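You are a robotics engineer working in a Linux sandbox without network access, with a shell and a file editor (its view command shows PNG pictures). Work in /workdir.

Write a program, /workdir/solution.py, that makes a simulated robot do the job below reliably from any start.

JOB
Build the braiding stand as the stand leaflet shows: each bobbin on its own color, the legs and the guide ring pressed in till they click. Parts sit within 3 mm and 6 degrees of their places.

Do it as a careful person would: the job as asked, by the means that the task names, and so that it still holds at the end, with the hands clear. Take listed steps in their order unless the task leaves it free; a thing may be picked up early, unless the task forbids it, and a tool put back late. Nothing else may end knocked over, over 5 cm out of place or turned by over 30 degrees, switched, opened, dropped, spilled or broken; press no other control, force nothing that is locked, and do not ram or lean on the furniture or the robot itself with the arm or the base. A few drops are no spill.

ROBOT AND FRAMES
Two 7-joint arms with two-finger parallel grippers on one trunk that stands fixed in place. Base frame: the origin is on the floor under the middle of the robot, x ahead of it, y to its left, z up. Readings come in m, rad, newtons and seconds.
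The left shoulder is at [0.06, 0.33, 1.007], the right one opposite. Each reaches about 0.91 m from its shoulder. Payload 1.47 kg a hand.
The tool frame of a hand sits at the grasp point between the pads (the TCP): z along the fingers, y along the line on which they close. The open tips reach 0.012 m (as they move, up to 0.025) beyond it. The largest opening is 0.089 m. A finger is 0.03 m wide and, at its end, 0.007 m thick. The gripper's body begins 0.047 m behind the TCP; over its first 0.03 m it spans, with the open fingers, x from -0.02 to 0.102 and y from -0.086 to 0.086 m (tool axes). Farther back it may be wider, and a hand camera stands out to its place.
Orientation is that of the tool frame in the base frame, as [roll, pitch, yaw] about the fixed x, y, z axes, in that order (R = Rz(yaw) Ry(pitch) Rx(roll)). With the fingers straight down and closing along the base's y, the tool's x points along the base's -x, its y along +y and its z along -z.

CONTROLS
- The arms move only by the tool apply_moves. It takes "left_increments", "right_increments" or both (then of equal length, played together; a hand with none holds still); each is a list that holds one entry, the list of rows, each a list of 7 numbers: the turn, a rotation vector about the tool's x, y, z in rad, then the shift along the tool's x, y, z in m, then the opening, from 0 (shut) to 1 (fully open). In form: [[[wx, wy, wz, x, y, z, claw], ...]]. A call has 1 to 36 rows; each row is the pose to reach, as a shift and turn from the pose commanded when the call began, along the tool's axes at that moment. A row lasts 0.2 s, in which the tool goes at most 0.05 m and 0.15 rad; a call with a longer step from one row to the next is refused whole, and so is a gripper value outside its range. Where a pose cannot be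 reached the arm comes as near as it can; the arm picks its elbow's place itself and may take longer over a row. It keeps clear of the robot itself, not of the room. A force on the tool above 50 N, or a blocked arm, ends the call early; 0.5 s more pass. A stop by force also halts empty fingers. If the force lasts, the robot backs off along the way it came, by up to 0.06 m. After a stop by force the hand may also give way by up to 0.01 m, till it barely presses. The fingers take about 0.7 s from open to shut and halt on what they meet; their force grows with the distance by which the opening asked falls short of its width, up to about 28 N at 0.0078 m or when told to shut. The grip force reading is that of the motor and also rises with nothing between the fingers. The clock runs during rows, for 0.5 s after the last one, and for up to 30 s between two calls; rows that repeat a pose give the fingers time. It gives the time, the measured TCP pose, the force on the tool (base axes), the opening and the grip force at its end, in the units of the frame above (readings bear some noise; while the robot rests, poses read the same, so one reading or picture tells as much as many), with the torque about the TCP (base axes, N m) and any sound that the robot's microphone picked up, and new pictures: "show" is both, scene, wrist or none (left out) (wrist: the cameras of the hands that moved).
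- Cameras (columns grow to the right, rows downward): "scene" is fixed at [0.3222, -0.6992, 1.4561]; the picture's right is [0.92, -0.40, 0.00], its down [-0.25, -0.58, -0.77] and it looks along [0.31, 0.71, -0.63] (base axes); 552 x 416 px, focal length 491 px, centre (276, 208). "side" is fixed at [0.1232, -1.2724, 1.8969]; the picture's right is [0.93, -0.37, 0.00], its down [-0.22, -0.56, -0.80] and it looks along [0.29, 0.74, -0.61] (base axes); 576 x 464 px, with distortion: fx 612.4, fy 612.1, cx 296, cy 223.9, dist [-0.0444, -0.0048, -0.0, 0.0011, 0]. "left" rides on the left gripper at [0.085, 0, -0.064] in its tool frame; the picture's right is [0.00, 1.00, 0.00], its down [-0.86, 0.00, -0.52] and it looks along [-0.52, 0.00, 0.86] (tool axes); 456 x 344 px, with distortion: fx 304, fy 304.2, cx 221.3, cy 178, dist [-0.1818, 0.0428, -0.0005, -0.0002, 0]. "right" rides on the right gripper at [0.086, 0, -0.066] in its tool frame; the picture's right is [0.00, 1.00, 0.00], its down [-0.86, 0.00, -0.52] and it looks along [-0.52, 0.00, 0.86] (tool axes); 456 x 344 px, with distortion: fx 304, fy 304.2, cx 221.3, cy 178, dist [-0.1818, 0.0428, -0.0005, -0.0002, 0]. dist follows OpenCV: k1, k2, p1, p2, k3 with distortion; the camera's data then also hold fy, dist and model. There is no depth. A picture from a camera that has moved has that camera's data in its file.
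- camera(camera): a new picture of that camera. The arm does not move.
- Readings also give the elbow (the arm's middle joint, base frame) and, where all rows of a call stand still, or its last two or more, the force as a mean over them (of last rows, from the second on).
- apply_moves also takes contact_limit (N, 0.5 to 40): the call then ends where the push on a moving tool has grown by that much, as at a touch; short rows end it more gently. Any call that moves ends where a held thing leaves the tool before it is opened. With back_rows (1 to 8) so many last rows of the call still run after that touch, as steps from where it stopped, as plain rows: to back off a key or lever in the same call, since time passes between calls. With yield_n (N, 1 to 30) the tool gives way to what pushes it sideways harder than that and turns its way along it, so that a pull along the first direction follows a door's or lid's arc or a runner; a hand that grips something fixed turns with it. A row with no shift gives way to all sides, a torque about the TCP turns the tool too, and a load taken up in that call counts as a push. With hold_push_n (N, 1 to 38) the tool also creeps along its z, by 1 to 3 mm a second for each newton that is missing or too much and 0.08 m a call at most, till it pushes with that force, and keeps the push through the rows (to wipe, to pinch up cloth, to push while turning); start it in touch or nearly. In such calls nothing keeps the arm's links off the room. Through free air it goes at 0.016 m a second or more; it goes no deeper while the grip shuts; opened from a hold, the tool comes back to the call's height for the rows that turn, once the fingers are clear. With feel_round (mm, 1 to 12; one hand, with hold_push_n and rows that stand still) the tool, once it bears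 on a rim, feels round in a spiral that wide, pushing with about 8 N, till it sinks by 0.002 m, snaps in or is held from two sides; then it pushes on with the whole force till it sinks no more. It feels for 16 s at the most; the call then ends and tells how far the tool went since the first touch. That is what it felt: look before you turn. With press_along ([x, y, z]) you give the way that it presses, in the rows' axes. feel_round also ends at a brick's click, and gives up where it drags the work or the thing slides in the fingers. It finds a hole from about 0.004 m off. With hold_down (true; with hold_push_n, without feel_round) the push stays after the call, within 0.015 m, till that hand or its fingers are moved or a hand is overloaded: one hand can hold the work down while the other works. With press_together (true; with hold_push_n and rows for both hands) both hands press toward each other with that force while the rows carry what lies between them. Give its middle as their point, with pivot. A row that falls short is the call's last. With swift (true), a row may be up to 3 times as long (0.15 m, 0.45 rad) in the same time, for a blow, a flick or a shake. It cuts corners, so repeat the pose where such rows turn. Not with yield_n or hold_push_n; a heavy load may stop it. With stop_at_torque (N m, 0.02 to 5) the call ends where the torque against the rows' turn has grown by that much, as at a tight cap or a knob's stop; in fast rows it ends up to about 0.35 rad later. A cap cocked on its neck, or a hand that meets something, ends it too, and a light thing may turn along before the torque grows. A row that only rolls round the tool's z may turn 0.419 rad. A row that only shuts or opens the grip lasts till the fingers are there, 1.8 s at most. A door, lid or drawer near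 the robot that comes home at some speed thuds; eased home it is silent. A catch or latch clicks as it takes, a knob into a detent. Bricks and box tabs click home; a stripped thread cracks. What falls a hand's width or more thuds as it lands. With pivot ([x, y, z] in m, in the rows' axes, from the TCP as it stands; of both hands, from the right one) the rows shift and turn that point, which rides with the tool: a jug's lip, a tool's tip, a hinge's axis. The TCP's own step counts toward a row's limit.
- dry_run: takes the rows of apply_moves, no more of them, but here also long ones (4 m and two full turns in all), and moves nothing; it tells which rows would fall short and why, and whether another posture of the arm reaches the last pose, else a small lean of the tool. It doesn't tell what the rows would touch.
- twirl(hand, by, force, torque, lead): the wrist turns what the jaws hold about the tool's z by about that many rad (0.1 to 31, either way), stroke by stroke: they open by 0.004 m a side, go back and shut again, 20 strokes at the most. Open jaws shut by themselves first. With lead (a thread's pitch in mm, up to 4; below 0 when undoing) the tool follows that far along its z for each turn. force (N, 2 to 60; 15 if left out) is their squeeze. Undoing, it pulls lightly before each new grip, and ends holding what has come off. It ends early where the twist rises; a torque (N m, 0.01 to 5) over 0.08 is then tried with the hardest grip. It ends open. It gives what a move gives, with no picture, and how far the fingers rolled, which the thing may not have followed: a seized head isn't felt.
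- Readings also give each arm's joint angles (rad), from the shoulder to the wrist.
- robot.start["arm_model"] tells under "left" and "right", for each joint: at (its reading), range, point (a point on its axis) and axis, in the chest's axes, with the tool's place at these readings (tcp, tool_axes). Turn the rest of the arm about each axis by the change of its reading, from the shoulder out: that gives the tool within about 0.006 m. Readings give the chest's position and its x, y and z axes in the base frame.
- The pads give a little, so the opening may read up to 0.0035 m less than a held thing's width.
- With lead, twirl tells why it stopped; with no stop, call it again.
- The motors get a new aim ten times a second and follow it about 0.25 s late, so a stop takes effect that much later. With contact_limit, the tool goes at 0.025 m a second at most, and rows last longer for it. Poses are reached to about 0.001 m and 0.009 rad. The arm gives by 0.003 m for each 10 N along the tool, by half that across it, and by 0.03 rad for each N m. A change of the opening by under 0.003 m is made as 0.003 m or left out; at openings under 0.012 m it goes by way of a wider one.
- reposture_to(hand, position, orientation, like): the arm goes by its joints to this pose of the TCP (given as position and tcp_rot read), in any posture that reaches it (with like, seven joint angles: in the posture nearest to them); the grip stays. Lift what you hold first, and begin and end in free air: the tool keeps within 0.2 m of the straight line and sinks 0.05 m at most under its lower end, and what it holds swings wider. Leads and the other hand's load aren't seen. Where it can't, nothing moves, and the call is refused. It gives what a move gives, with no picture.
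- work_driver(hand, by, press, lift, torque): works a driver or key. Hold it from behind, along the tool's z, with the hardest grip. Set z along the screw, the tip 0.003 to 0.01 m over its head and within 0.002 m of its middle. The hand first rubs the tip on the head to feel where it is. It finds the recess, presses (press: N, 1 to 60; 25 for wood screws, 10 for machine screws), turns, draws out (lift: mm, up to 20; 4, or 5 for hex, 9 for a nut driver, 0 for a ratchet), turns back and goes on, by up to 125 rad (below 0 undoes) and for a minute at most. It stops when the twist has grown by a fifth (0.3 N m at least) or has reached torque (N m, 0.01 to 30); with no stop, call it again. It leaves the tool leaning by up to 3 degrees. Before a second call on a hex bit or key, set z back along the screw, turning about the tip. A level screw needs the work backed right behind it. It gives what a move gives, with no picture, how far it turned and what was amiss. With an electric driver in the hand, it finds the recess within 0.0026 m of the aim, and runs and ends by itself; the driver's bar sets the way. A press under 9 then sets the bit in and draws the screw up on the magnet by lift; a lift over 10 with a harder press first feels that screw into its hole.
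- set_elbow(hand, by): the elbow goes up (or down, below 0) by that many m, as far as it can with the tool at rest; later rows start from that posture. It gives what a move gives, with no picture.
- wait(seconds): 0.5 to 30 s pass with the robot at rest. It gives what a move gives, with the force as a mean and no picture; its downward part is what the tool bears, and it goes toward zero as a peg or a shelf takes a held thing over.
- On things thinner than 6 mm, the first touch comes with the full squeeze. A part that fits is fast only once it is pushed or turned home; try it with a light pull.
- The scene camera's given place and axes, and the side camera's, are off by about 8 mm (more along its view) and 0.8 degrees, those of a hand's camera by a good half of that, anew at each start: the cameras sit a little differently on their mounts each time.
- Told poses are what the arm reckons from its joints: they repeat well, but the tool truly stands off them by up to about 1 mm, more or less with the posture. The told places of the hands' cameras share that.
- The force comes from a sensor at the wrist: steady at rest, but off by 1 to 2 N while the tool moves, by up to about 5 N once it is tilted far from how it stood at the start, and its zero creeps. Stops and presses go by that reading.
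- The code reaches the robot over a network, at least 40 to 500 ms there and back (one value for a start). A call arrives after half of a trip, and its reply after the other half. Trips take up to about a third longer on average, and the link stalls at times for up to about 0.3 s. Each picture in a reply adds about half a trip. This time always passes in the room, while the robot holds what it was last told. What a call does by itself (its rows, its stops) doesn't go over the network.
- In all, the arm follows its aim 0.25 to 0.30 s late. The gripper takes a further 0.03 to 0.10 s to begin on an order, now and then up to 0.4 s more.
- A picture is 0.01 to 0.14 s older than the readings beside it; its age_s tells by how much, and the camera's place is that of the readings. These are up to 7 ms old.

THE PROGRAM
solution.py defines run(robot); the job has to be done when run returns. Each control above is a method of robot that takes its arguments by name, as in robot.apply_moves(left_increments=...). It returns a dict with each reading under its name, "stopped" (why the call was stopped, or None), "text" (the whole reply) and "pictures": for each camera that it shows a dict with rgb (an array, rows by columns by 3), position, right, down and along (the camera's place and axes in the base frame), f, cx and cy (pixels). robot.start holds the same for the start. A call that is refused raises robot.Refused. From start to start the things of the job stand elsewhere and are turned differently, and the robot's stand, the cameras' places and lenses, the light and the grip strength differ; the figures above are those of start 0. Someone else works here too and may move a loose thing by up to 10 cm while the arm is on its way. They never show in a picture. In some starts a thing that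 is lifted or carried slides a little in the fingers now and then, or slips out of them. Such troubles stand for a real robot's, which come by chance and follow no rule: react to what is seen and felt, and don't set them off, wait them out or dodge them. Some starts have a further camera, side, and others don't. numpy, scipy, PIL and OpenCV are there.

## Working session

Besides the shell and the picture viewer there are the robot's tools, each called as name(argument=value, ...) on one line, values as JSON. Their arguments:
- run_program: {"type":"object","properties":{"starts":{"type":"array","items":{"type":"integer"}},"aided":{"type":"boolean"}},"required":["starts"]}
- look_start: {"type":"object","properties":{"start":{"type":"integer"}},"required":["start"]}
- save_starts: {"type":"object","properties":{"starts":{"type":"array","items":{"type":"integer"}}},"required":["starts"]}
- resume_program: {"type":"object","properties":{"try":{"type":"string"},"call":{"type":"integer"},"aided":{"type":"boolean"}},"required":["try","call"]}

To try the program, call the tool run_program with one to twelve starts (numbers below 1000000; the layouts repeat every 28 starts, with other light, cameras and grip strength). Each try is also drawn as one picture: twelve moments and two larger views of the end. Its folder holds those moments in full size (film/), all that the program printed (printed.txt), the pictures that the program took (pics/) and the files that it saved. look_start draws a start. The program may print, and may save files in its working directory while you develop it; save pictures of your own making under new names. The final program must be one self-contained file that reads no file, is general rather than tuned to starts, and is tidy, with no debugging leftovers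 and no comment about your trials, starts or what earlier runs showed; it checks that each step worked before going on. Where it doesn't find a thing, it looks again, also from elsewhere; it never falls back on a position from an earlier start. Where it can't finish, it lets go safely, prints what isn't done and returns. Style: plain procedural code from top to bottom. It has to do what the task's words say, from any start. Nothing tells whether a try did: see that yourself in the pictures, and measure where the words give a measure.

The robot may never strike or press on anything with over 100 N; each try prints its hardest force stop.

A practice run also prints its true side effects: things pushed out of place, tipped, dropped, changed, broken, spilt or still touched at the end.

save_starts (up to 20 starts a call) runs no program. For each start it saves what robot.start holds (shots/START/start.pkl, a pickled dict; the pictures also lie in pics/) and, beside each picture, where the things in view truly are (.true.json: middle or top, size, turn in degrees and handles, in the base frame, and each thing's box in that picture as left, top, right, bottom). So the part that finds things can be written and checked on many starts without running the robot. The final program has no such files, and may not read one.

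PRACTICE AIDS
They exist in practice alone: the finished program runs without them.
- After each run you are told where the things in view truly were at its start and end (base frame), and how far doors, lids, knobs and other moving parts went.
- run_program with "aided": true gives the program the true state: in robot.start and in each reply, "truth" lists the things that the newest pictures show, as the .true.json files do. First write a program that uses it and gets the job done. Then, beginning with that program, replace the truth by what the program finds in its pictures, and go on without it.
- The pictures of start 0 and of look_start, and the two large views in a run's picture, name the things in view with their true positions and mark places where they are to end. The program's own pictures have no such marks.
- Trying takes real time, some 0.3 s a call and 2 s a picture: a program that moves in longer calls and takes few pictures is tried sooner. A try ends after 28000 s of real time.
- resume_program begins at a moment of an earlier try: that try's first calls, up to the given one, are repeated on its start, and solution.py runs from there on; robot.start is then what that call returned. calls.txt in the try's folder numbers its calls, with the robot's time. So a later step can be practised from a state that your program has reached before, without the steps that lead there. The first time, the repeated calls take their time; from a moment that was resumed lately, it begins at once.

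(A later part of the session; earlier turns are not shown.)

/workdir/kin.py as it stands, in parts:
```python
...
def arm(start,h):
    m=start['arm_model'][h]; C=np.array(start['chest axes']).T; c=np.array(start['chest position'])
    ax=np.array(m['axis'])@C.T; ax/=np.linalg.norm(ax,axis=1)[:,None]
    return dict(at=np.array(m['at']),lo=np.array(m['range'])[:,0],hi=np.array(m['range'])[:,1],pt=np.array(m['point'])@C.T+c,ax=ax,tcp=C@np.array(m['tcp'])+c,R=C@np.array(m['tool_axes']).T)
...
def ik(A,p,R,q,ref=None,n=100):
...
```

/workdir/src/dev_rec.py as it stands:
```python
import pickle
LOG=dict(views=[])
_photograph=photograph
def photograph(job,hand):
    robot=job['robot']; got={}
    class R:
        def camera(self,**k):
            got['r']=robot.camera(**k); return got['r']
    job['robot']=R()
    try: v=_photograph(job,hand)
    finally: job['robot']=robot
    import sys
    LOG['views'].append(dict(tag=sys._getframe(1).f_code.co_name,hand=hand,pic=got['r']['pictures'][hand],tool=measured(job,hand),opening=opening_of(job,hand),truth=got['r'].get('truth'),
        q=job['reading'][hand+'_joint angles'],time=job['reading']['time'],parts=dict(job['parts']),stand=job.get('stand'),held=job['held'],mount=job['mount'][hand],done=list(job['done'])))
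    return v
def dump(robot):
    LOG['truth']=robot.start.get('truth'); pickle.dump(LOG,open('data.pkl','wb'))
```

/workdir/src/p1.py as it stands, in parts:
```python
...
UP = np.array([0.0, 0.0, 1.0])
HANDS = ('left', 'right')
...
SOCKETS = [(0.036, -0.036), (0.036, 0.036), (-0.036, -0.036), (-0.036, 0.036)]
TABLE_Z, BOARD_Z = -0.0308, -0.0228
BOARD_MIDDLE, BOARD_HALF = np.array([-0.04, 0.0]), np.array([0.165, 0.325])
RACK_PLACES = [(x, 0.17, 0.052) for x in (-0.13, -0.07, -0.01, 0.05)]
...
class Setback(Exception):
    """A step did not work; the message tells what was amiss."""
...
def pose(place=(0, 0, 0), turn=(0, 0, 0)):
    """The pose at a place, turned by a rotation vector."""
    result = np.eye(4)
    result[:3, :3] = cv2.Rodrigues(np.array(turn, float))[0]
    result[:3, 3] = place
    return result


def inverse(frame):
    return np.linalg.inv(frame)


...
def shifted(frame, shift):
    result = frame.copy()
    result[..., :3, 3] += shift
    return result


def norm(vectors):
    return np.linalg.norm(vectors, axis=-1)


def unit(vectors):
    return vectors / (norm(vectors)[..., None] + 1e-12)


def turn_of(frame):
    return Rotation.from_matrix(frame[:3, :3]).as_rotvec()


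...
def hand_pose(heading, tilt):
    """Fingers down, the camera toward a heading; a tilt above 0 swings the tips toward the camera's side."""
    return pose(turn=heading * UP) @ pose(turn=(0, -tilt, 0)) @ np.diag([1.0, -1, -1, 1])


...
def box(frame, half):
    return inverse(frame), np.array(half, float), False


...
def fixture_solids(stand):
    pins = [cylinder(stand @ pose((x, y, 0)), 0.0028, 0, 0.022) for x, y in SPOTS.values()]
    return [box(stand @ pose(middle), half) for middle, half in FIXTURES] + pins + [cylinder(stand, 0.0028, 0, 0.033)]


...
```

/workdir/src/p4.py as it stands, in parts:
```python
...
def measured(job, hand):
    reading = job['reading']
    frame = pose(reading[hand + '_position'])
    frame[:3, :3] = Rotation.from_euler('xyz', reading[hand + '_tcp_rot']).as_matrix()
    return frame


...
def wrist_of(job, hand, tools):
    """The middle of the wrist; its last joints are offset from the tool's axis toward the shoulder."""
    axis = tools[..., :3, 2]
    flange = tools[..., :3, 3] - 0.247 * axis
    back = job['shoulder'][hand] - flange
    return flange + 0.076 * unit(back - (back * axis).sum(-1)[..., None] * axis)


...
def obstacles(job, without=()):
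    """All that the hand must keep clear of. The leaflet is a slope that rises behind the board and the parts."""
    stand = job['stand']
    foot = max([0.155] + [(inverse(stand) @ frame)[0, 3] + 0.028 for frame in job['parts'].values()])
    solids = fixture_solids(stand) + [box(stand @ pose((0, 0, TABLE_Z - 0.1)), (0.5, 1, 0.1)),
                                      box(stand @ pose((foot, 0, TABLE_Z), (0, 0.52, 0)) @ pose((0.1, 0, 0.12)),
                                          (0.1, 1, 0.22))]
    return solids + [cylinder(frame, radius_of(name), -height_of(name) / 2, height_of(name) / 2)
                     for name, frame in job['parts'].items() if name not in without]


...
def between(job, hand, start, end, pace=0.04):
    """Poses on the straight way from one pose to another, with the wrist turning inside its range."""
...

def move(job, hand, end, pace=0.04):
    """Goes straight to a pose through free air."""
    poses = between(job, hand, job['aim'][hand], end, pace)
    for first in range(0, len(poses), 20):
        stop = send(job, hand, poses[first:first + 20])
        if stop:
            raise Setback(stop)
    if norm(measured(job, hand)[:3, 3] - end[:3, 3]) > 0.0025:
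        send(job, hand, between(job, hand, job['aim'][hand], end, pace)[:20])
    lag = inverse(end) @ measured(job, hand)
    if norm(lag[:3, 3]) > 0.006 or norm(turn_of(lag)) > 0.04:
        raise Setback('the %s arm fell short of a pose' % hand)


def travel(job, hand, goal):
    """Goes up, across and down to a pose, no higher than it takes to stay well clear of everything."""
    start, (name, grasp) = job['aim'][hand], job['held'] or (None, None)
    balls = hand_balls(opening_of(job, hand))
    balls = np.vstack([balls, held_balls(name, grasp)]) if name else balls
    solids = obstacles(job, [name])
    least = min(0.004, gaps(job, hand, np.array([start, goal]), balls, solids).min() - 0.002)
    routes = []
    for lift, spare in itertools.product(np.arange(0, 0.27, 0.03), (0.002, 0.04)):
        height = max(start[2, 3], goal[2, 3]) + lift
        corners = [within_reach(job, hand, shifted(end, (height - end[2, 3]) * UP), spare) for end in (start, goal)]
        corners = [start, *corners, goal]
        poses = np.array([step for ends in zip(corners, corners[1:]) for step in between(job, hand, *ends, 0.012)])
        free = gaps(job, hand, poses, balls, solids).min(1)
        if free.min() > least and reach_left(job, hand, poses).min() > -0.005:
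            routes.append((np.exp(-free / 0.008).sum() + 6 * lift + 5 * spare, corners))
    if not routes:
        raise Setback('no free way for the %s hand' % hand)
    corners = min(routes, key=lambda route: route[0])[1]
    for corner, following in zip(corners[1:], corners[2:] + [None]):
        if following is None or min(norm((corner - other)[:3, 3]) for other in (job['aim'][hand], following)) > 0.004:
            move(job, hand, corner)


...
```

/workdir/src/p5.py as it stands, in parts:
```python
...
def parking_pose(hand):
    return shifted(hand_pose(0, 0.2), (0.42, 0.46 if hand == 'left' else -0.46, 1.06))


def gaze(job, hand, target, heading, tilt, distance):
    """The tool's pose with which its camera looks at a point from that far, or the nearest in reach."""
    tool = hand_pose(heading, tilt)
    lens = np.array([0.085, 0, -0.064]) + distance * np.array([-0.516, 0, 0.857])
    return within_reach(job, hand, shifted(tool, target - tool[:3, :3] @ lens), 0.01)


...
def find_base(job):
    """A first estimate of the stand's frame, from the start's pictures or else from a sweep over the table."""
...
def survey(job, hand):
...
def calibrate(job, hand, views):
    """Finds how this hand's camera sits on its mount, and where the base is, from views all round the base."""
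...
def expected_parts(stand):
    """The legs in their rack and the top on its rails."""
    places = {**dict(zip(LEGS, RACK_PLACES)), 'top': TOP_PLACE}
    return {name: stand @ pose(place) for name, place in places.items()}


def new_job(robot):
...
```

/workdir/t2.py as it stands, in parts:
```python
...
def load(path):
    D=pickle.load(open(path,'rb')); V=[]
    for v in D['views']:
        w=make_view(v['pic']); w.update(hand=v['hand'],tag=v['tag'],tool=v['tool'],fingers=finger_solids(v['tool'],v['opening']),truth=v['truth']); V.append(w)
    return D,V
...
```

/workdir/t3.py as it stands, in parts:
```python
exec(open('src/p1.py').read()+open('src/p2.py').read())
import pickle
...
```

View /workdir/v/m.png

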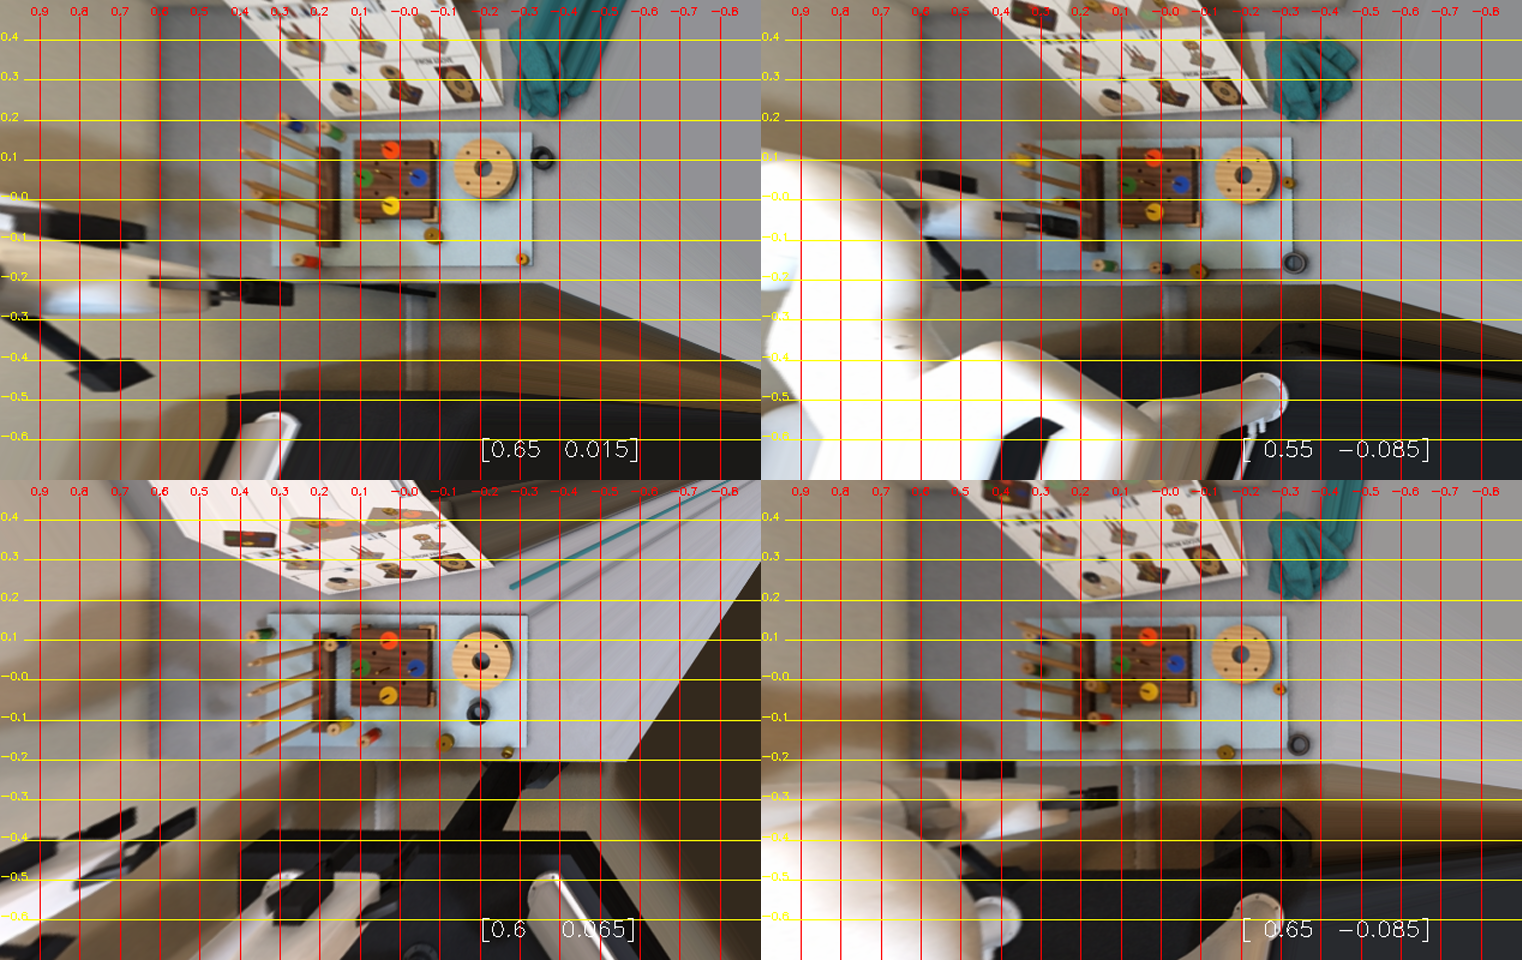

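```bash
cd /workdir; python - <<'EOF'
s=open('src/p4.py').read()
a=s.index("def move("); b=s.index("def travel(")
s=s[:a]+'''def move(job, hand, end):
    """Goes straight to a pose through free air."""
    for _ in range(5):
        poses = between(job, hand, job['aim'][hand], end)
        stop = send(job, hand, poses[:20])
        if stop:
            raise Setback(stop)
        lag = inverse(end) @ measured(job, hand)
        if norm(lag[:3, 3]) < 0.003 and norm(turn_of(lag)) < 0.02:
            return
    raise Setback('the %s arm fell short of a pose' % hand)


def tuck_elbow(job, hand):
    """Brings an elbow that has swung out to the side back up, away from the wall."""
    shoulder = job['shoulder'][hand]
    side = unit(np.cross(UP, wrist_of(job, hand, job['aim'][hand]) - shoulder))
    swing = (job['reading'][hand + '_elbow'] - shoulder) @ side
    if swing > 0.045 or swing < -0.12:
        job['reading'] = job['robot'].set_elbow(hand=hand, by=0.1)
        job['aim'][hand] = measured(job, hand)


'''+s[b:]
s=s.replace('''    for corner, following in zip(corners[1:], corners[2:] + [None]):
        if following is None or min(norm((corner - other)[:3, 3]) for other in (job['aim'][hand], following)) > 0.004:
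            move(job, hand, corner)
''','''    if norm((corners[1] - start)[:3, 3]) > 0.004:
        move(job, hand, corners[1])
    tuck_elbow(job, hand)
    if norm((corners[2] - goal)[:3, 3]) > 0.004:
        move(job, hand, corners[2])
    move(job, hand, goal)
''')
s=s.replace('''    solids = fixture_solids(stand) + [box(stand @ pose((0, 0, TABLE_Z - 0.1)), (0.5, 1, 0.1)),
                                      box(stand @ pose((foot, 0, TABLE_Z), (0, 0.52, 0)) @ pose((0.1, 0, 0.12)),
                                          (0.1, 1, 0.22))]
''','''    solids = fixture_solids(stand) + [
        box(stand @ pose((0.25, 0, TABLE_Z - 0.1)), (0.5, 1, 0.1)),
        box(stand @ pose((0, WALL_Y + 0.1, 0)), (1, 0.1, 1)),
        box(stand @ pose((foot, 0, TABLE_Z), (0, 0.52, 0)) @ pose((0.1, 0, 0.12)), (0.1, 1, 0.22))]
''')
open('src/p4.py','w').write(s)
s=open('src/p1.py').read()
s=s.replace("TABLE_Z, BOARD_Z = -0.0308, -0.0228\n","TABLE_Z, BOARD_Z, WALL_Y = -0.0308, -0.0228, 0.59\n")
open('src/p1.py','w').write(s)
s=open('src/p5.py').read()
s=s.replace("(0.42, 0.46 if hand == 'left' else -0.46, 1.06)","(0.38, 0.31 if hand == 'left' else -0.38, 1.09)")
open('src/p5.py','w').write(s)
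EOF
cat > src/dev_survey.py <<'EOF'
_send=send
def send(job,hand,poses,loaded=False,**o):
    r=_send(job,hand,poses,loaded,**o)
    if norm((measured(job,hand)-poses[-1])[:3,3])>.003 or 'short' in job['reading']['text']: print(job['reading']['text'][:300])
    LOG.setdefault('elb',[]).append((hand,job['reading']['time'],job['reading'][hand+'_elbow'],job['reading'][hand+'_position'],job['reading'][hand+'_joint angles']))
    return r
def run(robot):
    job=new_job(robot)
    try:
        for h in HANDS: move(job,h,parking_pose(h))
        job['stand']=find_base(job); job['parts']=expected_parts(job['stand'])
        for h in HANDS:
            views=survey(job,h)
            job['stand']=calibrate(job,h,views); job['parts']=expected_parts(job['stand'])
        print('max elbow y',max(e[2][1] for e in LOG['elb']))
    finally: dump(robot)
EOF
cat src/p1.py src/p2.py src/p4.py src/p5.py src/dev_rec.py src/dev_survey.py > solution.py; python -c "import solution"
```

```text
(no output)
```

run_program(starts=[31,32,42,44,49,50], aided=true)

```text
start 31: the program crashed; ended at 6 s after 5 calls; force stops 0; side effects: none; picture: runs/011_start31/film.png
truly, at the start (base frame, m): large counterweight middle [0.576, -0.036, 0.755], turned -94.0 degrees; small counterweight middle [0.652, -0.208, 0.755], turned -174.0 degrees; wound bobbin middle [0.635, 0.304, 0.766], turned 71.0 degrees; wound bobbin middle [0.693, 0.425, 0.755], turned -7.0 degrees; wound bobbin middle [0.563, 0.381, 0.766], turned -32.0 degrees; wound bobbin middle [0.723, 0.294, 0.766], turned -40.0 degrees; round stand top middle [0.76, -0.16, 0.77], turned -90.0 degrees; stand leg middle [0.61, 0.235, 0.823], turned -90.0 degrees; stand leg middle [0.67, 0.235, 0.823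], turned -90.0 degrees; stand leg middle [0.73, 0.235, 0.823], turned -90.0 degrees; stand leg middle [0.79, 0.235, 0.823], turned -90.0 degrees; guide ring middle [0.526, -0.278, 0.754], turned 8.0 degrees; stand parts board middle [0.7, 0.065, 0.753], turned -90.0 degrees; stand base middle [0.74, 0.065, 0.776], turned -90.0 degrees
truly, at the end (base frame, m): large counterweight middle [0.576, -0.036, 0.755], turned -94.0 degrees; small counterweight middle [0.652, -0.208, 0.755], turned -174.0 degrees; wound bobbin middle [0.635, 0.304, 0.766], turned 71.0 degrees; wound bobbin middle [0.693, 0.425, 0.755], turned -7.0 degrees; wound bobbin middle [0.563, 0.381, 0.766], turned -32.0 degrees; wound bobbin middle [0.723, 0.294, 0.766], turned -40.0 degrees; round stand top middle [0.76, -0.16, 0.77], turned -90.0 degrees; stand leg middle [0.61, 0.235, 0.823], turned -90.0 degrees; stand leg middle [0.67, 0.235, 0.823], turned -90.0 degrees; stand leg middle [0.73, 0.235, 0.823], turned -90.0 degrees; stand leg middle [0.79, 0.235, 0.823], turned -90.0 degrees; guide ring middle [0.526, -0.278, 0.754], turned 8.0 degrees; stand parts board middle [0.7, 0.065, 0.753], turned -90.0 degrees; stand base middle [0.74, 0.065, 0.776], turned -90.0 degrees
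time: 2.4
left_position: [0.4507, 0.3334, 1.0358]
left_tcp_rot: [3.079, 0.036, 2.056]
left_contact_force: [-0.2, 0.3, -0.2]
left_ft_torque: [-0.04, -0.04, 0.0]
left_opening: 0.0889
left_gripper_force: 0.0
left_joint angles: [-0.709, 1.892, 2.704, 2.042, -1.463, 2.684, -3.067]
left_elbow: [0.297, 0.5
time: 3.2
left_position: [0.4505, 0.3337, 1.0359]
left_tcp_rot: [3.077, 0.033, 2.06]
left_contact_force: [0.0, 0.4, -0.3]
left_ft_torque: [-0.06, -0.01, 0.0]
left_opening: 0.0889
left_gripper_force: 0.0
left_joint angles: [-0.709, 1.888, 2.7, 2.042, -1.461, 2.684, -3.065]
left_elbow: [0.297, 0.5041,
time: 4.0
left_position: [0.4505, 0.3337, 1.036]
left_tcp_rot: [3.077, 0.033, 2.06]
left_contact_force: [-0.1, 0.4, -0.3]
left_ft_torque: [-0.05, -0.02, 0.0]
left_opening: 0.0889
left_gripper_force: 0.1
left_joint angles: [-0.709, 1.888, 2.7, 2.042, -1.461, 2.684, -3.065]
left_elbow: [0.297, 0.5041,
time: 4.8
left_position: [0.4505, 0.3337, 1.0359]
left_tcp_rot: [3.077, 0.033, 2.06]
left_contact_force: [-0.2, 0.4, -0.3]
left_ft_torque: [-0.06, -0.03, 0.0]
left_opening: 0.0889
left_gripper_force: 0.2
left_joint angles: [-0.709, 1.888, 2.7, 2.042, -1.461, 2.684, -3.065]
left_elbow: [0.2969, 0.504
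time: 5.6
left_position: [0.4505, 0.3337, 1.0359]
left_tcp_rot: [3.077, 0.033, 2.06]
left_contact_force: [-0.3, 0.3, -0.4]
left_ft_torque: [-0.05, -0.06, 0.0]
left_opening: 0.0889
left_gripper_force: 0.2
left_joint angles: [-0.709, 1.888, 2.7, 2.042, -1.461, 2.684, -3.065]
left_elbow: [0.2971, 0.504
Traceback (most recent call last):
  File "solution.py", line 672, in run
    for h in HANDS: move(job,h,parking_pose(h))
                    ~~~~^^^^^^^^^^^^^^^^^^^^^^^
  File "solution.py", line 496, in move
    raise Setback('the %s arm fell short of a pose' % hand)
<run_path>.Setback: the left arm fell short of a pose

start 32: the program ran to its end; ended at 64 s after 38 calls; force stops 0; side effects: none; picture: runs/011_start32/film.png
truly, at the start (base frame, m): large counterweight middle [0.378, -0.178, 0.753], turned -79.0 degrees; small counterweight middle [0.597, -0.407, 0.755], turned -177.0 degrees; wound bobbin middle [0.386, -0.096, 0.766], turned -42.0 degrees; wound bobbin middle [0.547, 0.141, 0.766], turned -73.0 degrees; wound bobbin middle [0.659, 0.258, 0.761], turned 12.0 degrees; wound bobbin middle [0.393, 0.045, 0.766], turned 5.0 degrees; round stand top middle [0.61, -0.31, 0.77], turned -90.0 degrees; stand leg middle [0.46, 0.085, 0.823], turned -90.0 degrees; stand leg middle [0.52, 0.085, 0.823], turned -90.0 degrees; stand leg middle [0.58, 0.085, 0.823], turned -90.0 degrees; stand leg middle [0.64, 0.085, 0.823], turned -90.0 degrees; guide ring middle [0.397, -0.42, 0.755], turned -23.0 degrees; stand base middle [0.59, -0.085, 0.776], turned -90.0 degrees; stand parts board middle [0.55, -0.085, 0.753], turned -90.0 degrees
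truly, at the end (base frame, m): large counterweight middle [0.378, -0.178, 0.753], turned -79.0 degrees; small counterweight middle [0.597, -0.407, 0.755], turned -177.0 degrees; wound bobbin middle [0.386, -0.096, 0.766], turned -42.0 degrees; wound bobbin middle [0.547, 0.141, 0.766], turned -73.0 degrees; wound bobbin middle [0.659, 0.258, 0.761], turned 12.0 degrees; wound bobbin middle [0.393, 0.045, 0.766], turned 5.0 degrees; round stand top middle [0.61, -0.31, 0.77], turned -90.0 degrees; stand leg middle [0.46, 0.085, 0.823], turned -90.0 degrees; stand leg middle [0.52, 0.085, 0.823], turned -90.0 degrees; stand leg middle [0.58, 0.085, 0.823], turned -90.0 degrees; stand leg middle [0.64, 0.085, 0.823], turned -90.0 degrees; guide ring middle [0.397, -0.42, 0.755], turned -23.0 degrees; stand base middle [0.59, -0.085, 0.776], turned -90.0 degrees; stand parts board middle [0.55, -0.085, 0.753], turned -90.0 degrees; stand leaflet middle [0.878, -0.136, 0.873], turned -88.0 degrees
max elbow y 0.346

start 42: the program ran to its end; ended at 60 s after 37 calls; force stops 0; side effects: none; picture: runs/011_start42/film.png
truly, at the start (base frame, m): large counterweight middle [0.424, 0.048, 0.752], turned 83.0 degrees; small counterweight middle [0.723, -0.378, 0.755], turned -83.0 degrees; wound bobbin middle [0.538, 0.138, 0.766], turned 167.0 degrees; wound bobbin middle [0.611, 0.042, 0.766], turned -168.0 degrees; wound bobbin middle [0.598, 0.258, 0.761], turned 66.0 degrees; wound bobbin middle [0.799, 0.219, 0.755], turned -93.0 degrees; round stand top middle [0.66, -0.31, 0.77], turned -90.0 degrees; stand leg middle [0.51, 0.085, 0.823], turned -90.0 degrees; stand leg middle [0.57, 0.085, 0.823], turned -90.0 degrees; stand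 leg middle [0.63, 0.085, 0.823], turned -90.0 degrees; stand leg middle [0.69, 0.085, 0.823], turned -90.0 degrees; guide ring middle [0.546, -0.353, 0.758], turned 10.0 degrees; stand parts board middle [0.6, -0.085, 0.753], turned -90.0 degrees; stand base middle [0.64, -0.085, 0.776], turned -90.0 degrees
truly, at the end (base frame, m): large counterweight middle [0.424, 0.048, 0.752], turned 83.0 degrees; small counterweight middle [0.723, -0.378, 0.755], turned -83.0 degrees; wound bobbin middle [0.538, 0.138, 0.766], turned 167.0 degrees; wound bobbin middle [0.611, 0.042, 0.766], turned -168.0 degrees; wound bobbin middle [0.598, 0.258, 0.761], turned 66.0 degrees; wound bobbin middle [0.799, 0.219, 0.755], turned -93.0 degrees; round stand top middle [0.66, -0.31, 0.77], turned -90.0 degrees; stand leg middle [0.51, 0.085, 0.823], turned -90.0 degrees; stand leg middle [0.57, 0.085, 0.823], turned -90.0 degrees; stand leg middle [0.63, 0.085, 0.823], turned -90.0 degrees; stand leg middle [0.69, 0.085, 0.823], turned -90.0 degrees; guide ring middle [0.546, -0.353, 0.758], turned 10.0 degrees; stand base middle [0.64, -0.085, 0.776], turned -90.0 degrees; stand parts board middle [0.6, -0.085, 0.753], turned -90.0 degrees; stand leaflet middle [0.929, -0.1, 0.873], turned -93.0 degrees
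max elbow y 0.3281

start 44: the program ran to its end; ended at 53 s after 37 calls; force stops 0; side effects: none; picture: runs/011_start44/film.png
truly, at the start (base frame, m): large counterweight middle [0.455, 0.118, 0.755], turned -31.0 degrees; small counterweight middle [0.565, -0.276, 0.755], turned -135.0 degrees; wound bobbin middle [0.743, 0.193, 0.766], turned -58.0 degrees; wound bobbin middle [0.799, 0.124, 0.755], turned 87.0 degrees; wound bobbin middle [0.582, 0.176, 0.766], turned -169.0 degrees; wound bobbin middle [0.588, 0.235, 0.766], turned -53.0 degrees; round stand top middle [0.66, -0.26, 0.77], turned -90.0 degrees; stand leg middle [0.51, 0.135, 0.823], turned -90.0 degrees; stand leg middle [0.57, 0.135, 0.823], turned -90.0 degrees; stand leg middle [0.63, 0.135, 0.823], turned -90.0 degrees; stand leg middle [0.69, 0.135, 0.823], turned -90.0 degrees; guide ring middle [0.514, -0.388, 0.75], turned -178.0 degrees; stand parts board middle [0.6, -0.035, 0.753], turned -90.0 degrees; stand base middle [0.64, -0.035, 0.776], turned -90.0 degrees
truly, at the end (base frame, m): large counterweight middle [0.455, 0.118, 0.755], turned -31.0 degrees; small counterweight middle [0.565, -0.276, 0.755], turned -135.0 degrees; wound bobbin middle [0.743, 0.193, 0.766], turned -58.0 degrees; wound bobbin middle [0.799, 0.124, 0.755], turned 87.0 degrees; wound bobbin middle [0.582, 0.176, 0.766], turned -169.0 degrees; wound bobbin middle [0.588, 0.235, 0.766], turned -53.0 degrees; round stand top middle [0.66, -0.26, 0.77], turned -90.0 degrees; stand leg middle [0.51, 0.135, 0.823], turned -90.0 degrees; stand leg middle [0.57, 0.135, 0.823], turned -90.0 degrees; stand leg middle [0.63, 0.135, 0.823], turned -90.0 degrees; stand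 leg middle [0.69, 0.135, 0.823], turned -90.0 degrees; guide ring middle [0.514, -0.388, 0.75], turned -178.0 degrees; stand base middle [0.64, -0.035, 0.776], turned -90.0 degrees; stand parts board middle [0.6, -0.035, 0.753], turned -90.0 degrees; stand leaflet middle [0.933, -0.034, 0.873], turned -98.0 degrees
max elbow y 0.4381

start 49: the program ran to its end; ended at 67 s after 38 calls; force stops 0; side effects: none; picture: runs/011_start49/film.png
truly, at the start (base frame, m): large counterweight middle [0.6, -0.127, 0.755], turned -16.0 degrees; small counterweight middle [0.662, -0.302, 0.755], turned -92.0 degrees; wound bobbin middle [0.521, 0.37, 0.755], turned 4.0 degrees; wound bobbin middle [0.491, 0.093, 0.766], turned 28.0 degrees; wound bobbin middle [0.784, 0.371, 0.755], turned 176.0 degrees; wound bobbin middle [0.699, 0.331, 0.766], turned -117.0 degrees; round stand top middle [0.71, -0.21, 0.77], turned -90.0 degrees; stand leg middle [0.56, 0.185, 0.823], turned -90.0 degrees; stand leg middle [0.62, 0.185, 0.823], turned -90.0 degrees; stand leg middle [0.68, 0.185, 0.823], turned -90.0 degrees; stand leg middle [0.74, 0.185, 0.823], turned -90.0 degrees; guide ring middle [0.591, -0.369, 0.75], turned -137.0 degrees; stand parts board middle [0.65, 0.015, 0.753], turned -90.0 degrees; stand base middle [0.69, 0.015, 0.776], turned -90.0 degrees
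truly, at the end (base frame, m): large counterweight middle [0.6, -0.127, 0.755], turned -16.0 degrees; small counterweight middle [0.662, -0.302, 0.755], turned -92.0 degrees; wound bobbin middle [0.521, 0.37, 0.755], turned 4.0 degrees; wound bobbin middle [0.491, 0.093, 0.766], turned 28.0 degrees; wound bobbin middle [0.784, 0.371, 0.755], turned 176.0 degrees; wound bobbin middle [0.699, 0.331, 0.766], turned -117.0 degrees; round stand top middle [0.71, -0.21, 0.77], turned -90.0 degrees; stand leg middle [0.56, 0.185, 0.823], turned -90.0 degrees; stand leg middle [0.62, 0.185, 0.823], turned -90.0 degrees; stand leg middle [0.68, 0.185, 0.823], turned -90.0 degrees; stand leg middle [0.74, 0.185, 0.823], turned -90.0 degrees; guide ring middle [0.591, -0.369, 0.75], turned -137.0 degrees; stand base middle [0.69, 0.015, 0.776], turned -90.0 degrees; stand parts board middle [0.65, 0.015, 0.753], turned -90.0 degrees; stand leaflet middle [0.988, 0.058, 0.873], turned -100.0 degrees
max elbow y 0.342

start 50: the program ran to its end; ended at 57 s after 37 calls; force stops 0; side effects: none; picture: runs/011_start50/film.png
truly, at the start (base frame, m): large counterweight middle [0.485, -0.063, 0.755], turned 96.0 degrees; small counterweight middle [0.607, -0.33, 0.747], turned -37.0 degrees; wound bobbin middle [0.583, 0.432, 0.755], turned 3.0 degrees; wound bobbin middle [0.474, 0.307, 0.766], turned -106.0 degrees; wound bobbin middle [0.788, 0.196, 0.761], turned -101.0 degrees; wound bobbin middle [0.522, 0.405, 0.758], turned 10.0 degrees; round stand top middle [0.66, -0.16, 0.77], turned -90.0 degrees; stand leg middle [0.51, 0.235, 0.823], turned -90.0 degrees; stand leg middle [0.57, 0.235, 0.823], turned -90.0 degrees; stand leg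 middle [0.63, 0.235, 0.823], turned -90.0 degrees; stand leg middle [0.69, 0.235, 0.823], turned -90.0 degrees; guide ring middle [0.454, -0.15, 0.758], turned 171.0 degrees; stand parts board middle [0.6, 0.065, 0.753], turned -90.0 degrees; stand base middle [0.64, 0.065, 0.776], turned -90.0 degrees
truly, at the end (base frame, m): large counterweight middle [0.485, -0.063, 0.755], turned 96.0 degrees; small counterweight middle [0.607, -0.33, 0.747], turned -37.0 degrees; wound bobbin middle [0.583, 0.432, 0.755], turned 3.0 degrees; wound bobbin middle [0.474, 0.307, 0.766], turned -106.0 degrees; wound bobbin middle [0.788, 0.196, 0.761], turned -101.0 degrees; wound bobbin middle [0.522, 0.405, 0.758], turned 10.0 degrees; round stand top middle [0.66, -0.16, 0.77], turned -90.0 degrees; stand leg middle [0.51, 0.235, 0.823], turned -90.0 degrees; stand leg middle [0.57, 0.235, 0.823], turned -90.0 degrees; stand leg middle [0.63, 0.235, 0.823], turned -90.0 degrees; stand leg middle [0.69, 0.235, 0.823], turned -90.0 degrees; guide ring middle [0.454, -0.15, 0.758], turned 171.0 degrees; stand base middle [0.64, 0.065, 0.776], turned -90.0 degrees; stand parts board middle [0.6, 0.065, 0.753], turned -90.0 degrees; stand leaflet middle [0.902, 0.141, 0.873], turned -88.0 degrees
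max elbow y 0.388
```

save_starts(starts=[31,59,87,115,52,53,54,55,56,57,58,60,61,62,63,64,65,66,67,68])

```text
shots/31: start.pkl, pics/000_scene.true.json, pics/000_right.true.json, pics/000_left.true.json, pics/000_side.true.json
shots/59: start.pkl, pics/000_scene.true.json, pics/000_right.true.json, pics/000_left.true.json, pics/000_side.true.json
shots/87: start.pkl, pics/000_scene.true.json, pics/000_right.true.json, pics/000_left.true.json, pics/000_side.true.json
shots/115: start.pkl, pics/000_scene.true.json, pics/000_right.true.json, pics/000_left.true.json, pics/000_side.true.json
shots/52: start.pkl, pics/000_scene.true.json, pics/000_right.true.json, pics/000_left.true.json, pics/000_side.true.json
shots/53: start.pkl, pics/000_scene.true.json, pics/000_right.true.json, pics/000_left.true.json, pics/000_side.true.json
shots/54: start.pkl, pics/000_scene.true.json, pics/000_right.true.json, pics/000_left.true.json, pics/000_side.true.json
shots/55: start.pkl, pics/000_scene.true.json, pics/000_right.true.json, pics/000_left.true.json, pics/000_side.true.json
shots/56: start.pkl, pics/000_scene.true.json, pics/000_right.true.json, pics/000_left.true.json, pics/000_side.true.json
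shots/57: start.pkl, pics/000_scene.true.json, pics/000_right.true.json, pics/000_left.true.json, pics/000_side.true.json
shots/58: start.pkl, pics/000_scene.true.json, pics/000_right.true.json, pics/000_left.true.json, pics/000_side.true.json
shots/60: start.pkl, pics/000_scene.true.json, pics/000_right.true.json, pics/000_left.true.json, pics/000_side.true.json
shots/61: start.pkl, pics/000_scene.true.json, pics/000_right.true.json, pics/000_left.true.json, pics/000_side.true.json
shots/62: start.pkl, pics/000_scene.true.json, pics/000_right.true.json, pics/000_left.true.json, pics/000_side.true.json
shots/63: start.pkl, pics/000_scene.true.json, pics/000_right.true.json, pics/000_left.true.json, pics/000_side.true.json
shots/64: start.pkl, pics/000_scene.true.json, pics/000_right.true.json, pics/000_left.true.json, pics/000_side.true.json
shots/65: start.pkl, pics/000_scene.true.json, pics/000_right.true.json, pics/000_left.true.json, pics/000_side.true.json
shots/66: start.pkl, pics/000_scene.true.json, pics/000_right.true.json, pics/000_left.true.json, pics/000_side.true.json
shots/67: start.pkl, pics/000_scene.true.json, pics/000_right.true.json, pics/000_left.true.json, pics/000_side.true.json
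shots/68: start.pkl, pics/000_scene.true.json, pics/000_right.true.json, pics/000_left.true.json, pics/000_side.true.json
```

```bash
cd /workdir; python - <<'EOF'
import pickle,numpy as np,os
np.set_printoptions(precision=2,suppress=True,linewidth=170)
for i in sorted(map(int,os.listdir('shots'))):
    s=pickle.load(open(f'shots/{i}/start.pkl','rb'))
    o=''
    for h in ('left','right'):
        q=np.array(s[h+'_joint angles'])
        o+=f"{np.array(s[h+'_position'])} {q} e{np.array(s[h+'_elbow'])[1:]} | "
    print(i,i%28,o.replace('  ',' '))
EOF
```

```text
0 0 [0.48 0.23 1.01] [ 1.38 -0.32 -1.03 2.08 -0.29 1.24 -2.67] e[0.4 1.29] | [ 0.37 -0.12 1.09] [ 1.05 -0.38 -0.37 2.04 -0.14 1.46 -2.42] e[-0.4 1.3] | 
1 1 [0.42 0.2 1.04] [ 0.67 -0.35 -0.27 2.16 -0.1  1.32 -2.7 ] e[0.37 1.3 ] | [ 0.42 -0.19 1.01] [ 1.42 -0.5 -0.88 2.21 -0.4  1.29 -2.42] e[-0.45 1.28] | 
2 2 [0.38 0.11 1.08] [ 1.06 -0.35 -0.37 2.05 -0.13 1.42 -2.42] e[0.39 1.3 ] | [ 0.43 -0.18 1.02] [ 1.43 -0.46 -0.87 2.15 -0.36 1.32 -2.44] e[-0.43 1.28] | 
3 3 [0.24 0.56 1.09] [-0.77 -0.62 -0.08 2.22 -0.05 1.54 2.31] e[0.24 1.28] | [ 0.37 -0.12 1.1 ] [ 1.04 -0.36 -0.36 2.  -0.13 1.49 -2.43] e[-0.39 1.3 ] | 
4 4 [0.44 0.16 1.05] [ 0.7 -0.23 -0.24 2.05 -0.05 1.32 -2.66] e[0.35 1.3 ] | [ 0.42 -0.2  1.08] [ 1.41 -0.53 -0.8  2.02 -0.38 1.51 -2.43] e[-0.45 1.28] | 
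5 5 [0.48 0.24 1. ] [ 1.57 -0.51 -1.15 2.1 -0.48 1.3 -2.53] e[0.45 1.27] | [ 0.44 -0.13 1.01] [ 0.82 -0.15 -0.32 2.07 -0.05 1.22 -2.62] e[-0.34 1.3 ] | 
6 6 [0.4 0.23 1.05] [ 1.33 -0.68 -0.78 2.19 -0.46 1.48 -2.42] e[0.49 1.26] | [ 0.39 -0.05 1.08] [ 0.63 -0.16 0.07 1.88 0.01 1.42 -2.44] e[-0.32 1.31] | 
7 7 [0.48 0.23 1. ] [ 1.64 -0.46 -1.21 2.07 -0.45 1.27 -2.53] e[0.44 1.28] | [ 0.37 -0.11 1.07] [ 0.83 -0.34 -0.19 2.07 -0.06 1.4 -2.48] e[-0.37 1.3 ] | 
8 8 [0.43 0.17 1.06] [ 0.69 -0.26 -0.24 2.03 -0.06 1.37 -2.67] e[0.36 1.3 ] | [ 0.42 -0.19 1.02] [ 1.41 -0.52 -0.86 2.19 -0.4  1.33 -2.42] e[-0.45 1.28] | 
9 9 [0.44 0.15 1.07] [ 0.7 -0.22 -0.23 1.97 -0.05 1.39 -2.66] e[0.35 1.3 ] | [ 0.41 -0.22 1.06] [ 1.36 -0.62 -0.79 2.15 -0.43 1.47 -2.42] e[-0.47 1.27] | 
10 10 [0.42 0.19 1.06] [ 1.03 -0.36 -0.55 2.08 -0.19 1.37 -2.59] e[0.4 1.3] | [ 0.37 -0.12 1.09] [ 1.02 -0.37 -0.35 2.02 -0.12 1.47 -2.43] e[-0.39 1.3 ] | 
11 11 [0.37 0.27 1.1 ] [ 1.1 -0.71 -0.6  2.13 -0.38 1.63 -2.54] e[0.48 1.26] | [ 0.44 -0.15 1. ] [ 1.46 -0.31 -0.9  2.13 -0.26 1.22 -2.47] e[-0.39 1.3 ] | 
12 12 [0.38 0.11 1.1 ] [ 1.05 -0.34 -0.36 1.97 -0.12 1.49 -2.42] e[0.38 1.3 ] | [ 0.41 -0.22 1.07] [ 1.36 -0.62 -0.78 2.12 -0.42 1.5 -2.43] e[-0.47 1.27] | 
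13 13 [0.41 0.21 1.05] [ 1.36 -0.57 -0.8  2.15 -0.41 1.42 -2.43] e[0.46 1.27] | [ 0.38 -0.08 1.1 ] [ 0.78 -0.24 -0.11 1.92 -0.03 1.47 -2.47] e[-0.35 1.3 ] | 
14 14 [0.42 0.19 1.01] [ 0.67 -0.3 -0.26 2.22 -0.08 1.21 -2.69] e[0.36 1.3 ] | [ 0.4 -0.23 1.07] [ 1.33 -0.66 -0.76 2.14 -0.44 1.52 -2.43] e[-0.48 1.26] | 
15 15 [0.39 0.25 1.08] [ 1.44 -0.82 -0.77 2.13 -0.54 1.66 -2.34] e[0.52 1.23] | [ 0.49 -0.09 1.01] [ 0.23 0.06 0.28 1.85 -0.01 1.23 -2.62] e[-0.3 1.3] | 
16 16 [0.46 0.2 1.04] [ 1.26 -0.34 -0.83 2.06 -0.25 1.32 -2.62] e[0.4 1.3] | [ 0.42 -0.18 1.07] [ 1.44 -0.49 -0.83 2.04 -0.36 1.46 -2.43] e[-0.44 1.28] | 
17 17 [0.58 0.32 1. ] [ 2.  -0.92 -1.45 1.71 -0.91 1.58 -2.52] e[0.52 1.19] | [ 0.44 -0.16 1.03] [ 1.45 -0.37 -0.87 2.08 -0.29 1.32 -2.46] e[-0.41 1.29] | 
18 18 [0.49 0.3 1. ] [ 1.35 -0.37 -1.13 2.08 -0.35 1.25 -2.78] e[0.42 1.29] | [ 0.45 -0.12 1.05] [ 0.75 -0.14 -0.24 1.94 -0.04 1.34 -2.62] e[-0.33 1.3 ] | 
19 19 [0.47 0.3 0.99] [ 1.25 -0.42 -1.03 2.16 -0.38 1.23 -2.74] e[0.43 1.28] | [ 0.45 -0.09 1.03] [ 0.47 -0.05 0.07 1.92 0.01 1.28 -2.6 ] e[-0.31 1.3 ] | 
20 20 [0.38 0.09 1.08] [ 0.67 -0.27 -0.02 2.  -0.01 1.41 -2.5 ] e[0.35 1.3 ] | [ 0.4 -0.22 1.06] [ 1.35 -0.63 -0.78 2.15 -0.43 1.49 -2.42] e[-0.48 1.26] | 
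21 21 [0.41 0.21 1.07] [ 0.66 -0.37 -0.26 2.09 -0.09 1.4 -2.72] e[0.38 1.3 ] | [ 0.37 -0.14 1.1 ] [ 1.02 -0.42 -0.36 2.04 -0.14 1.5 -2.44] e[-0.4  1.29] | 
22 22 [0.25 0.56 0.99] [-0.65 -0.65 -0.18 2.52 -0.12 1.26 2.37] e[0.26 1.27] | [ 0.38 -0.09 1.07] [ 0.8 -0.26 -0.13 2.01 -0.04 1.39 -2.46] e[-0.35 1.3 ] | 
23 23 [0.37 0.28 1.1 ] [ 1.01 -0.72 -0.56 2.15 -0.35 1.63 -2.59] e[0.48 1.26] | [ 0.48 -0.11 0.99] [ 0.4 -0.02 0.09 1.98 0.  1.18 -2.66] e[-0.31 1.3 ] | 
24 24 [0.41 0.21 1.02] [ 0.66 -0.36 -0.28 2.24 -0.1  1.26 -2.71] e[0.38 1.3 ] | [ 0.42 -0.2  1.06] [ 1.41 -0.55 -0.81 2.08 -0.39 1.46 -2.43] e[-0.46 1.28] | 
25 25 [0.38 0.27 1.1 ] [ 1.03 -0.65 -0.56 2.12 -0.33 1.59 -2.59] e[0.47 1.27] | [ 0.38 -0.1  1.08] [ 0.84 -0.28 -0.17 2.  -0.05 1.43 -2.46] e[-0.36 1.3 ] | 
26 26 [0.42 0.19 1.04] [ 0.68 -0.32 -0.27 2.15 -0.09 1.3 -2.69] e[0.37 1.3 ] | [ 0.44 -0.14 1.01] [ 1.46 -0.3 -0.89 2.1 -0.25 1.25 -2.48] e[-0.39 1.3 ] | 
27 27 [0.43 0.17 1.06] [ 0.69 -0.27 -0.25 2.04 -0.07 1.36 -2.68] e[0.36 1.3 ] | [ 0.44 -0.15 1.05] [ 1.45 -0.32 -0.87 2.01 -0.25 1.35 -2.47] e[-0.39 1.3 ] | 
31 3 [0.49 0.35 1.01] [-1.58 0.82 1.95 2.04 -0.75 1.5 -2.56] e[0.53 1.22] | [ 0.54 -0.09 1.01] [ 0.07 0.24 0.45 1.64 -0.1  1.29 -2.6 ] e[-0.3  1.28] | 
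52 24 [0.35 0.18 1.1 ] [ 1.09 -0.58 -0.43 2.13 -0.23 1.55 -2.41] e[0.45 1.28] | [ 0.45 -0.12 1.03] [ 0.65 -0.12 -0.14 2.  -0.02 1.26 -2.62] e[-0.33 1.3 ] | 
53 25 [0.38 0.26 1.1 ] [ 1.03 -0.63 -0.56 2.1 -0.32 1.58 -2.58] e[0.46 1.27] | [ 0.39 -0.07 1.05] [ 0.67 -0.21 0.  2.02 0.  1.33 -2.47] e[-0.34 1.3 ] | 
54 26 [0.57 0.34 1.02] [ 1.97 -0.87 -1.42 1.68 -0.86 1.61 -2.57] e[0.51 1.2 ] | [ 0.43 -0.18 1.08] [ 1.45 -0.47 -0.83 1.99 -0.34 1.49 -2.44] e[-0.43 1.28] | 
55 27 [0.4 0.22 1.08] [ 0.64 -0.42 -0.27 2.11 -0.11 1.44 -2.74] e[0.39 1.29] | [ 0.37 -0.12 1.08] [ 1.07 -0.38 -0.39 2.06 -0.14 1.43 -2.42] e[-0.39 1.3 ] | 
56 0 [0.4 0.23 1.04] [ 0.64 -0.45 -0.29 2.25 -0.13 1.32 -2.74] e[0.39 1.29] | [ 0.38 -0.11 1.06] [ 0.84 -0.32 -0.19 2.08 -0.06 1.37 -2.47] e[-0.37 1.3 ] | 
57 1 [0.27 0.53 1.06] [-0.85 -0.64 0.07 2.33 0.04 1.45 2.34] e[0.23 1.27] | [ 0.37 -0.13 1.09] [ 1.04 -0.39 -0.37 2.04 -0.14 1.47 -2.43] e[-0.4 1.3] | 
58 2 [0.38 0.09 1.06] [ 0.87 -0.28 -0.21 2.05 -0.06 1.37 -2.45] e[0.36 1.3 ] | [ 0.42 -0.19 1.08] [ 1.43 -0.5 -0.82 2.01 -0.36 1.49 -2.44] e[-0.44 1.28] | 
59 3 [0.24 0.56 1.05] [-0.76 -0.64 -0.1  2.38 -0.06 1.41 2.32] e[0.24 1.27] | [ 0.49 -0.11 1.01] [ 0.28 0.03 0.19 1.87 -0.01 1.24 -2.67] e[-0.3 1.3] | 
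60 4 [0.46 0.09 1. ] [ 0.5 -0.04 0.06 1.99 0.  1.19 -2.59] e[0.31 1.3 ] | [ 0.48 -0.33 1.02] [ 1.23 -0.46 -1.04 2.08 -0.41 1.33 -2.8 ] e[-0.44 1.28] | 
61 5 [0.26 0.54 1.1 ] [-0.76 -0.61 -0.04 2.2 -0.02 1.55 2.35] e[0.24 1.28] | [ 0.37 -0.13 1.09] [ 1.04 -0.41 -0.37 2.06 -0.15 1.46 -2.42] e[-0.4  1.29] | 
62 6 [0.37 0.28 1.1 ] [ 1.41 -0.9 -0.73 2.13 -0.55 1.74 -2.34] e[0.54 1.22] | [ 0.38 -0.08 1.06] [ 0.75 -0.23 -0.08 2.03 -0.02 1.34 -2.46] e[-0.34 1.3 ] | 
63 7 [0.41 0.22 1.06] [ 0.65 -0.41 -0.28 2.17 -0.11 1.37 -2.73] e[0.38 1.3 ] | [ 0.44 -0.14 1.02] [ 1.45 -0.31 -0.89 2.07 -0.25 1.28 -2.47] e[-0.39 1.3 ] | 
64 8 [0.37 0.13 1.1 ] [ 1.07 -0.41 -0.39 2.04 -0.15 1.49 -2.42] e[0.4 1.3] | [ 0.42 -0.2  1.07] [ 1.4 -0.56 -0.81 2.08 -0.39 1.48 -2.43] e[-0.46 1.27] | 
65 9 [0.45 0.2 1.01] [ 1.35 -0.37 -0.92 2.13 -0.3  1.26 -2.57] e[0.41 1.29] | [ 0.42 -0.19 1.07] [ 1.43 -0.51 -0.82 2.05 -0.37 1.46 -2.43] e[-0.45 1.28] | 
66 10 [0.46 0.2 1.04] [ 1.26 -0.3 -0.84 2.04 -0.23 1.32 -2.63] e[0.39 1.3 ] | [ 0.44 -0.16 1.02] [ 1.45 -0.37 -0.89 2.11 -0.29 1.29 -2.46] e[-0.41 1.29] | 
67 11 [0.38 0.27 1.1 ] [ 0.58 -0.55 -0.28 2.15 -0.14 1.53 -2.8 ] e[0.4 1.28] | [ 0.44 -0.16 1.05] [ 1.5 -0.4 -0.89 2.02 -0.31 1.39 -2.44] e[-0.42 1.29] | 
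68 12 [0.45 0.12 1. ] [ 0.71 -0.13 -0.2  2.08 -0.03 1.19 -2.63] e[0.33 1.3 ] | [ 0.37 -0.28 1.07] [ 1.25 -0.84 -0.69 2.22 -0.49 1.62 -2.43] e[-0.52 1.23] | 
87 3 [0.41 0.22 1.09] [ 1.48 -0.66 -0.81 2.03 -0.46 1.59 -2.37] e[0.48 1.26] | [ 0.45 -0.11 1.01] [ 0.53 -0.09 -0.01 2.03 0.  1.21 -2.62] e[-0.32 1.3 ] | 
115 3 [0.46 0.28 1.02] [ 1.24 -0.47 -0.94 2.15 -0.39 1.31 -2.67] e[0.44 1.28] | [ 0.38 -0.07 1.06] [ 0.69 -0.22 -0.02 2.01 -0.  1.36 -2.47] e[-0.34 1.3 ] | 
```

```bash
cd /workdir; python - <<'EOF'
exec(open('src/p1.py').read())
import kin,pickle
s=pickle.load(open('shots/0/start.pkl','rb'))
for h,y in (('left',.31),('right',-.38)):
    T=shifted(hand_pose(0,.2),(.38,y,1.09)); q,e=kin.ik(kin.arm(s,h),T[:3,3],T[:3,:3],[0,-.6,0,2.4,0,1.1,0]); print(q.round(2),e)
s=open('src/p5.py').read()
s=s.replace('''def gaze(''','''def unfold(job):
    """Takes both arms by their joints into the resting posture: elbow up, wrist in the middle of its range."""
    waiting = list(HANDS)
    for hand in HANDS * 2:
        if hand in waiting:
            tool = parking_pose(hand)
            try:
                job['reading'] = job['robot'].reposture_to(
                    hand=hand, position=tool[:3, 3].tolist(), like=[0, -0.65, 0, 2.35, 0, 1.2, 0],
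                    orientation=Rotation.from_matrix(tool[:3, :3]).as_euler('xyz').tolist())
            except job['robot'].Refused:
                continue
            job['aim'][hand] = measured(job, hand)
            waiting.remove(hand)
    for hand in HANDS:
        move(job, hand, parking_pose(hand))


def gaze(''')
open('src/p5.py','w').write(s)
s=open('src/dev_survey.py').read()
s=s.replace("for h in HANDS: move(job,h,parking_pose(h))","unfold(job); print(job['reading']['time'],job['reading']['left_joint angles'],job['reading']['right_joint angles'])")
open('src/dev_survey.py','w').write(s)
EOF
cat src/p1.py src/p2.py src/p4.py src/p5.py src/dev_rec.py src/dev_survey.py > solution.py; python -c "import solution"
```

```text
[ 0.02 -0.71  0.04  2.35  0.02  1.3   0.05] 6.015685299027793e-16
[-0.04 -0.7  -0.1   2.34 -0.04  1.3  -0.11] 1.8350969987493513e-16
```

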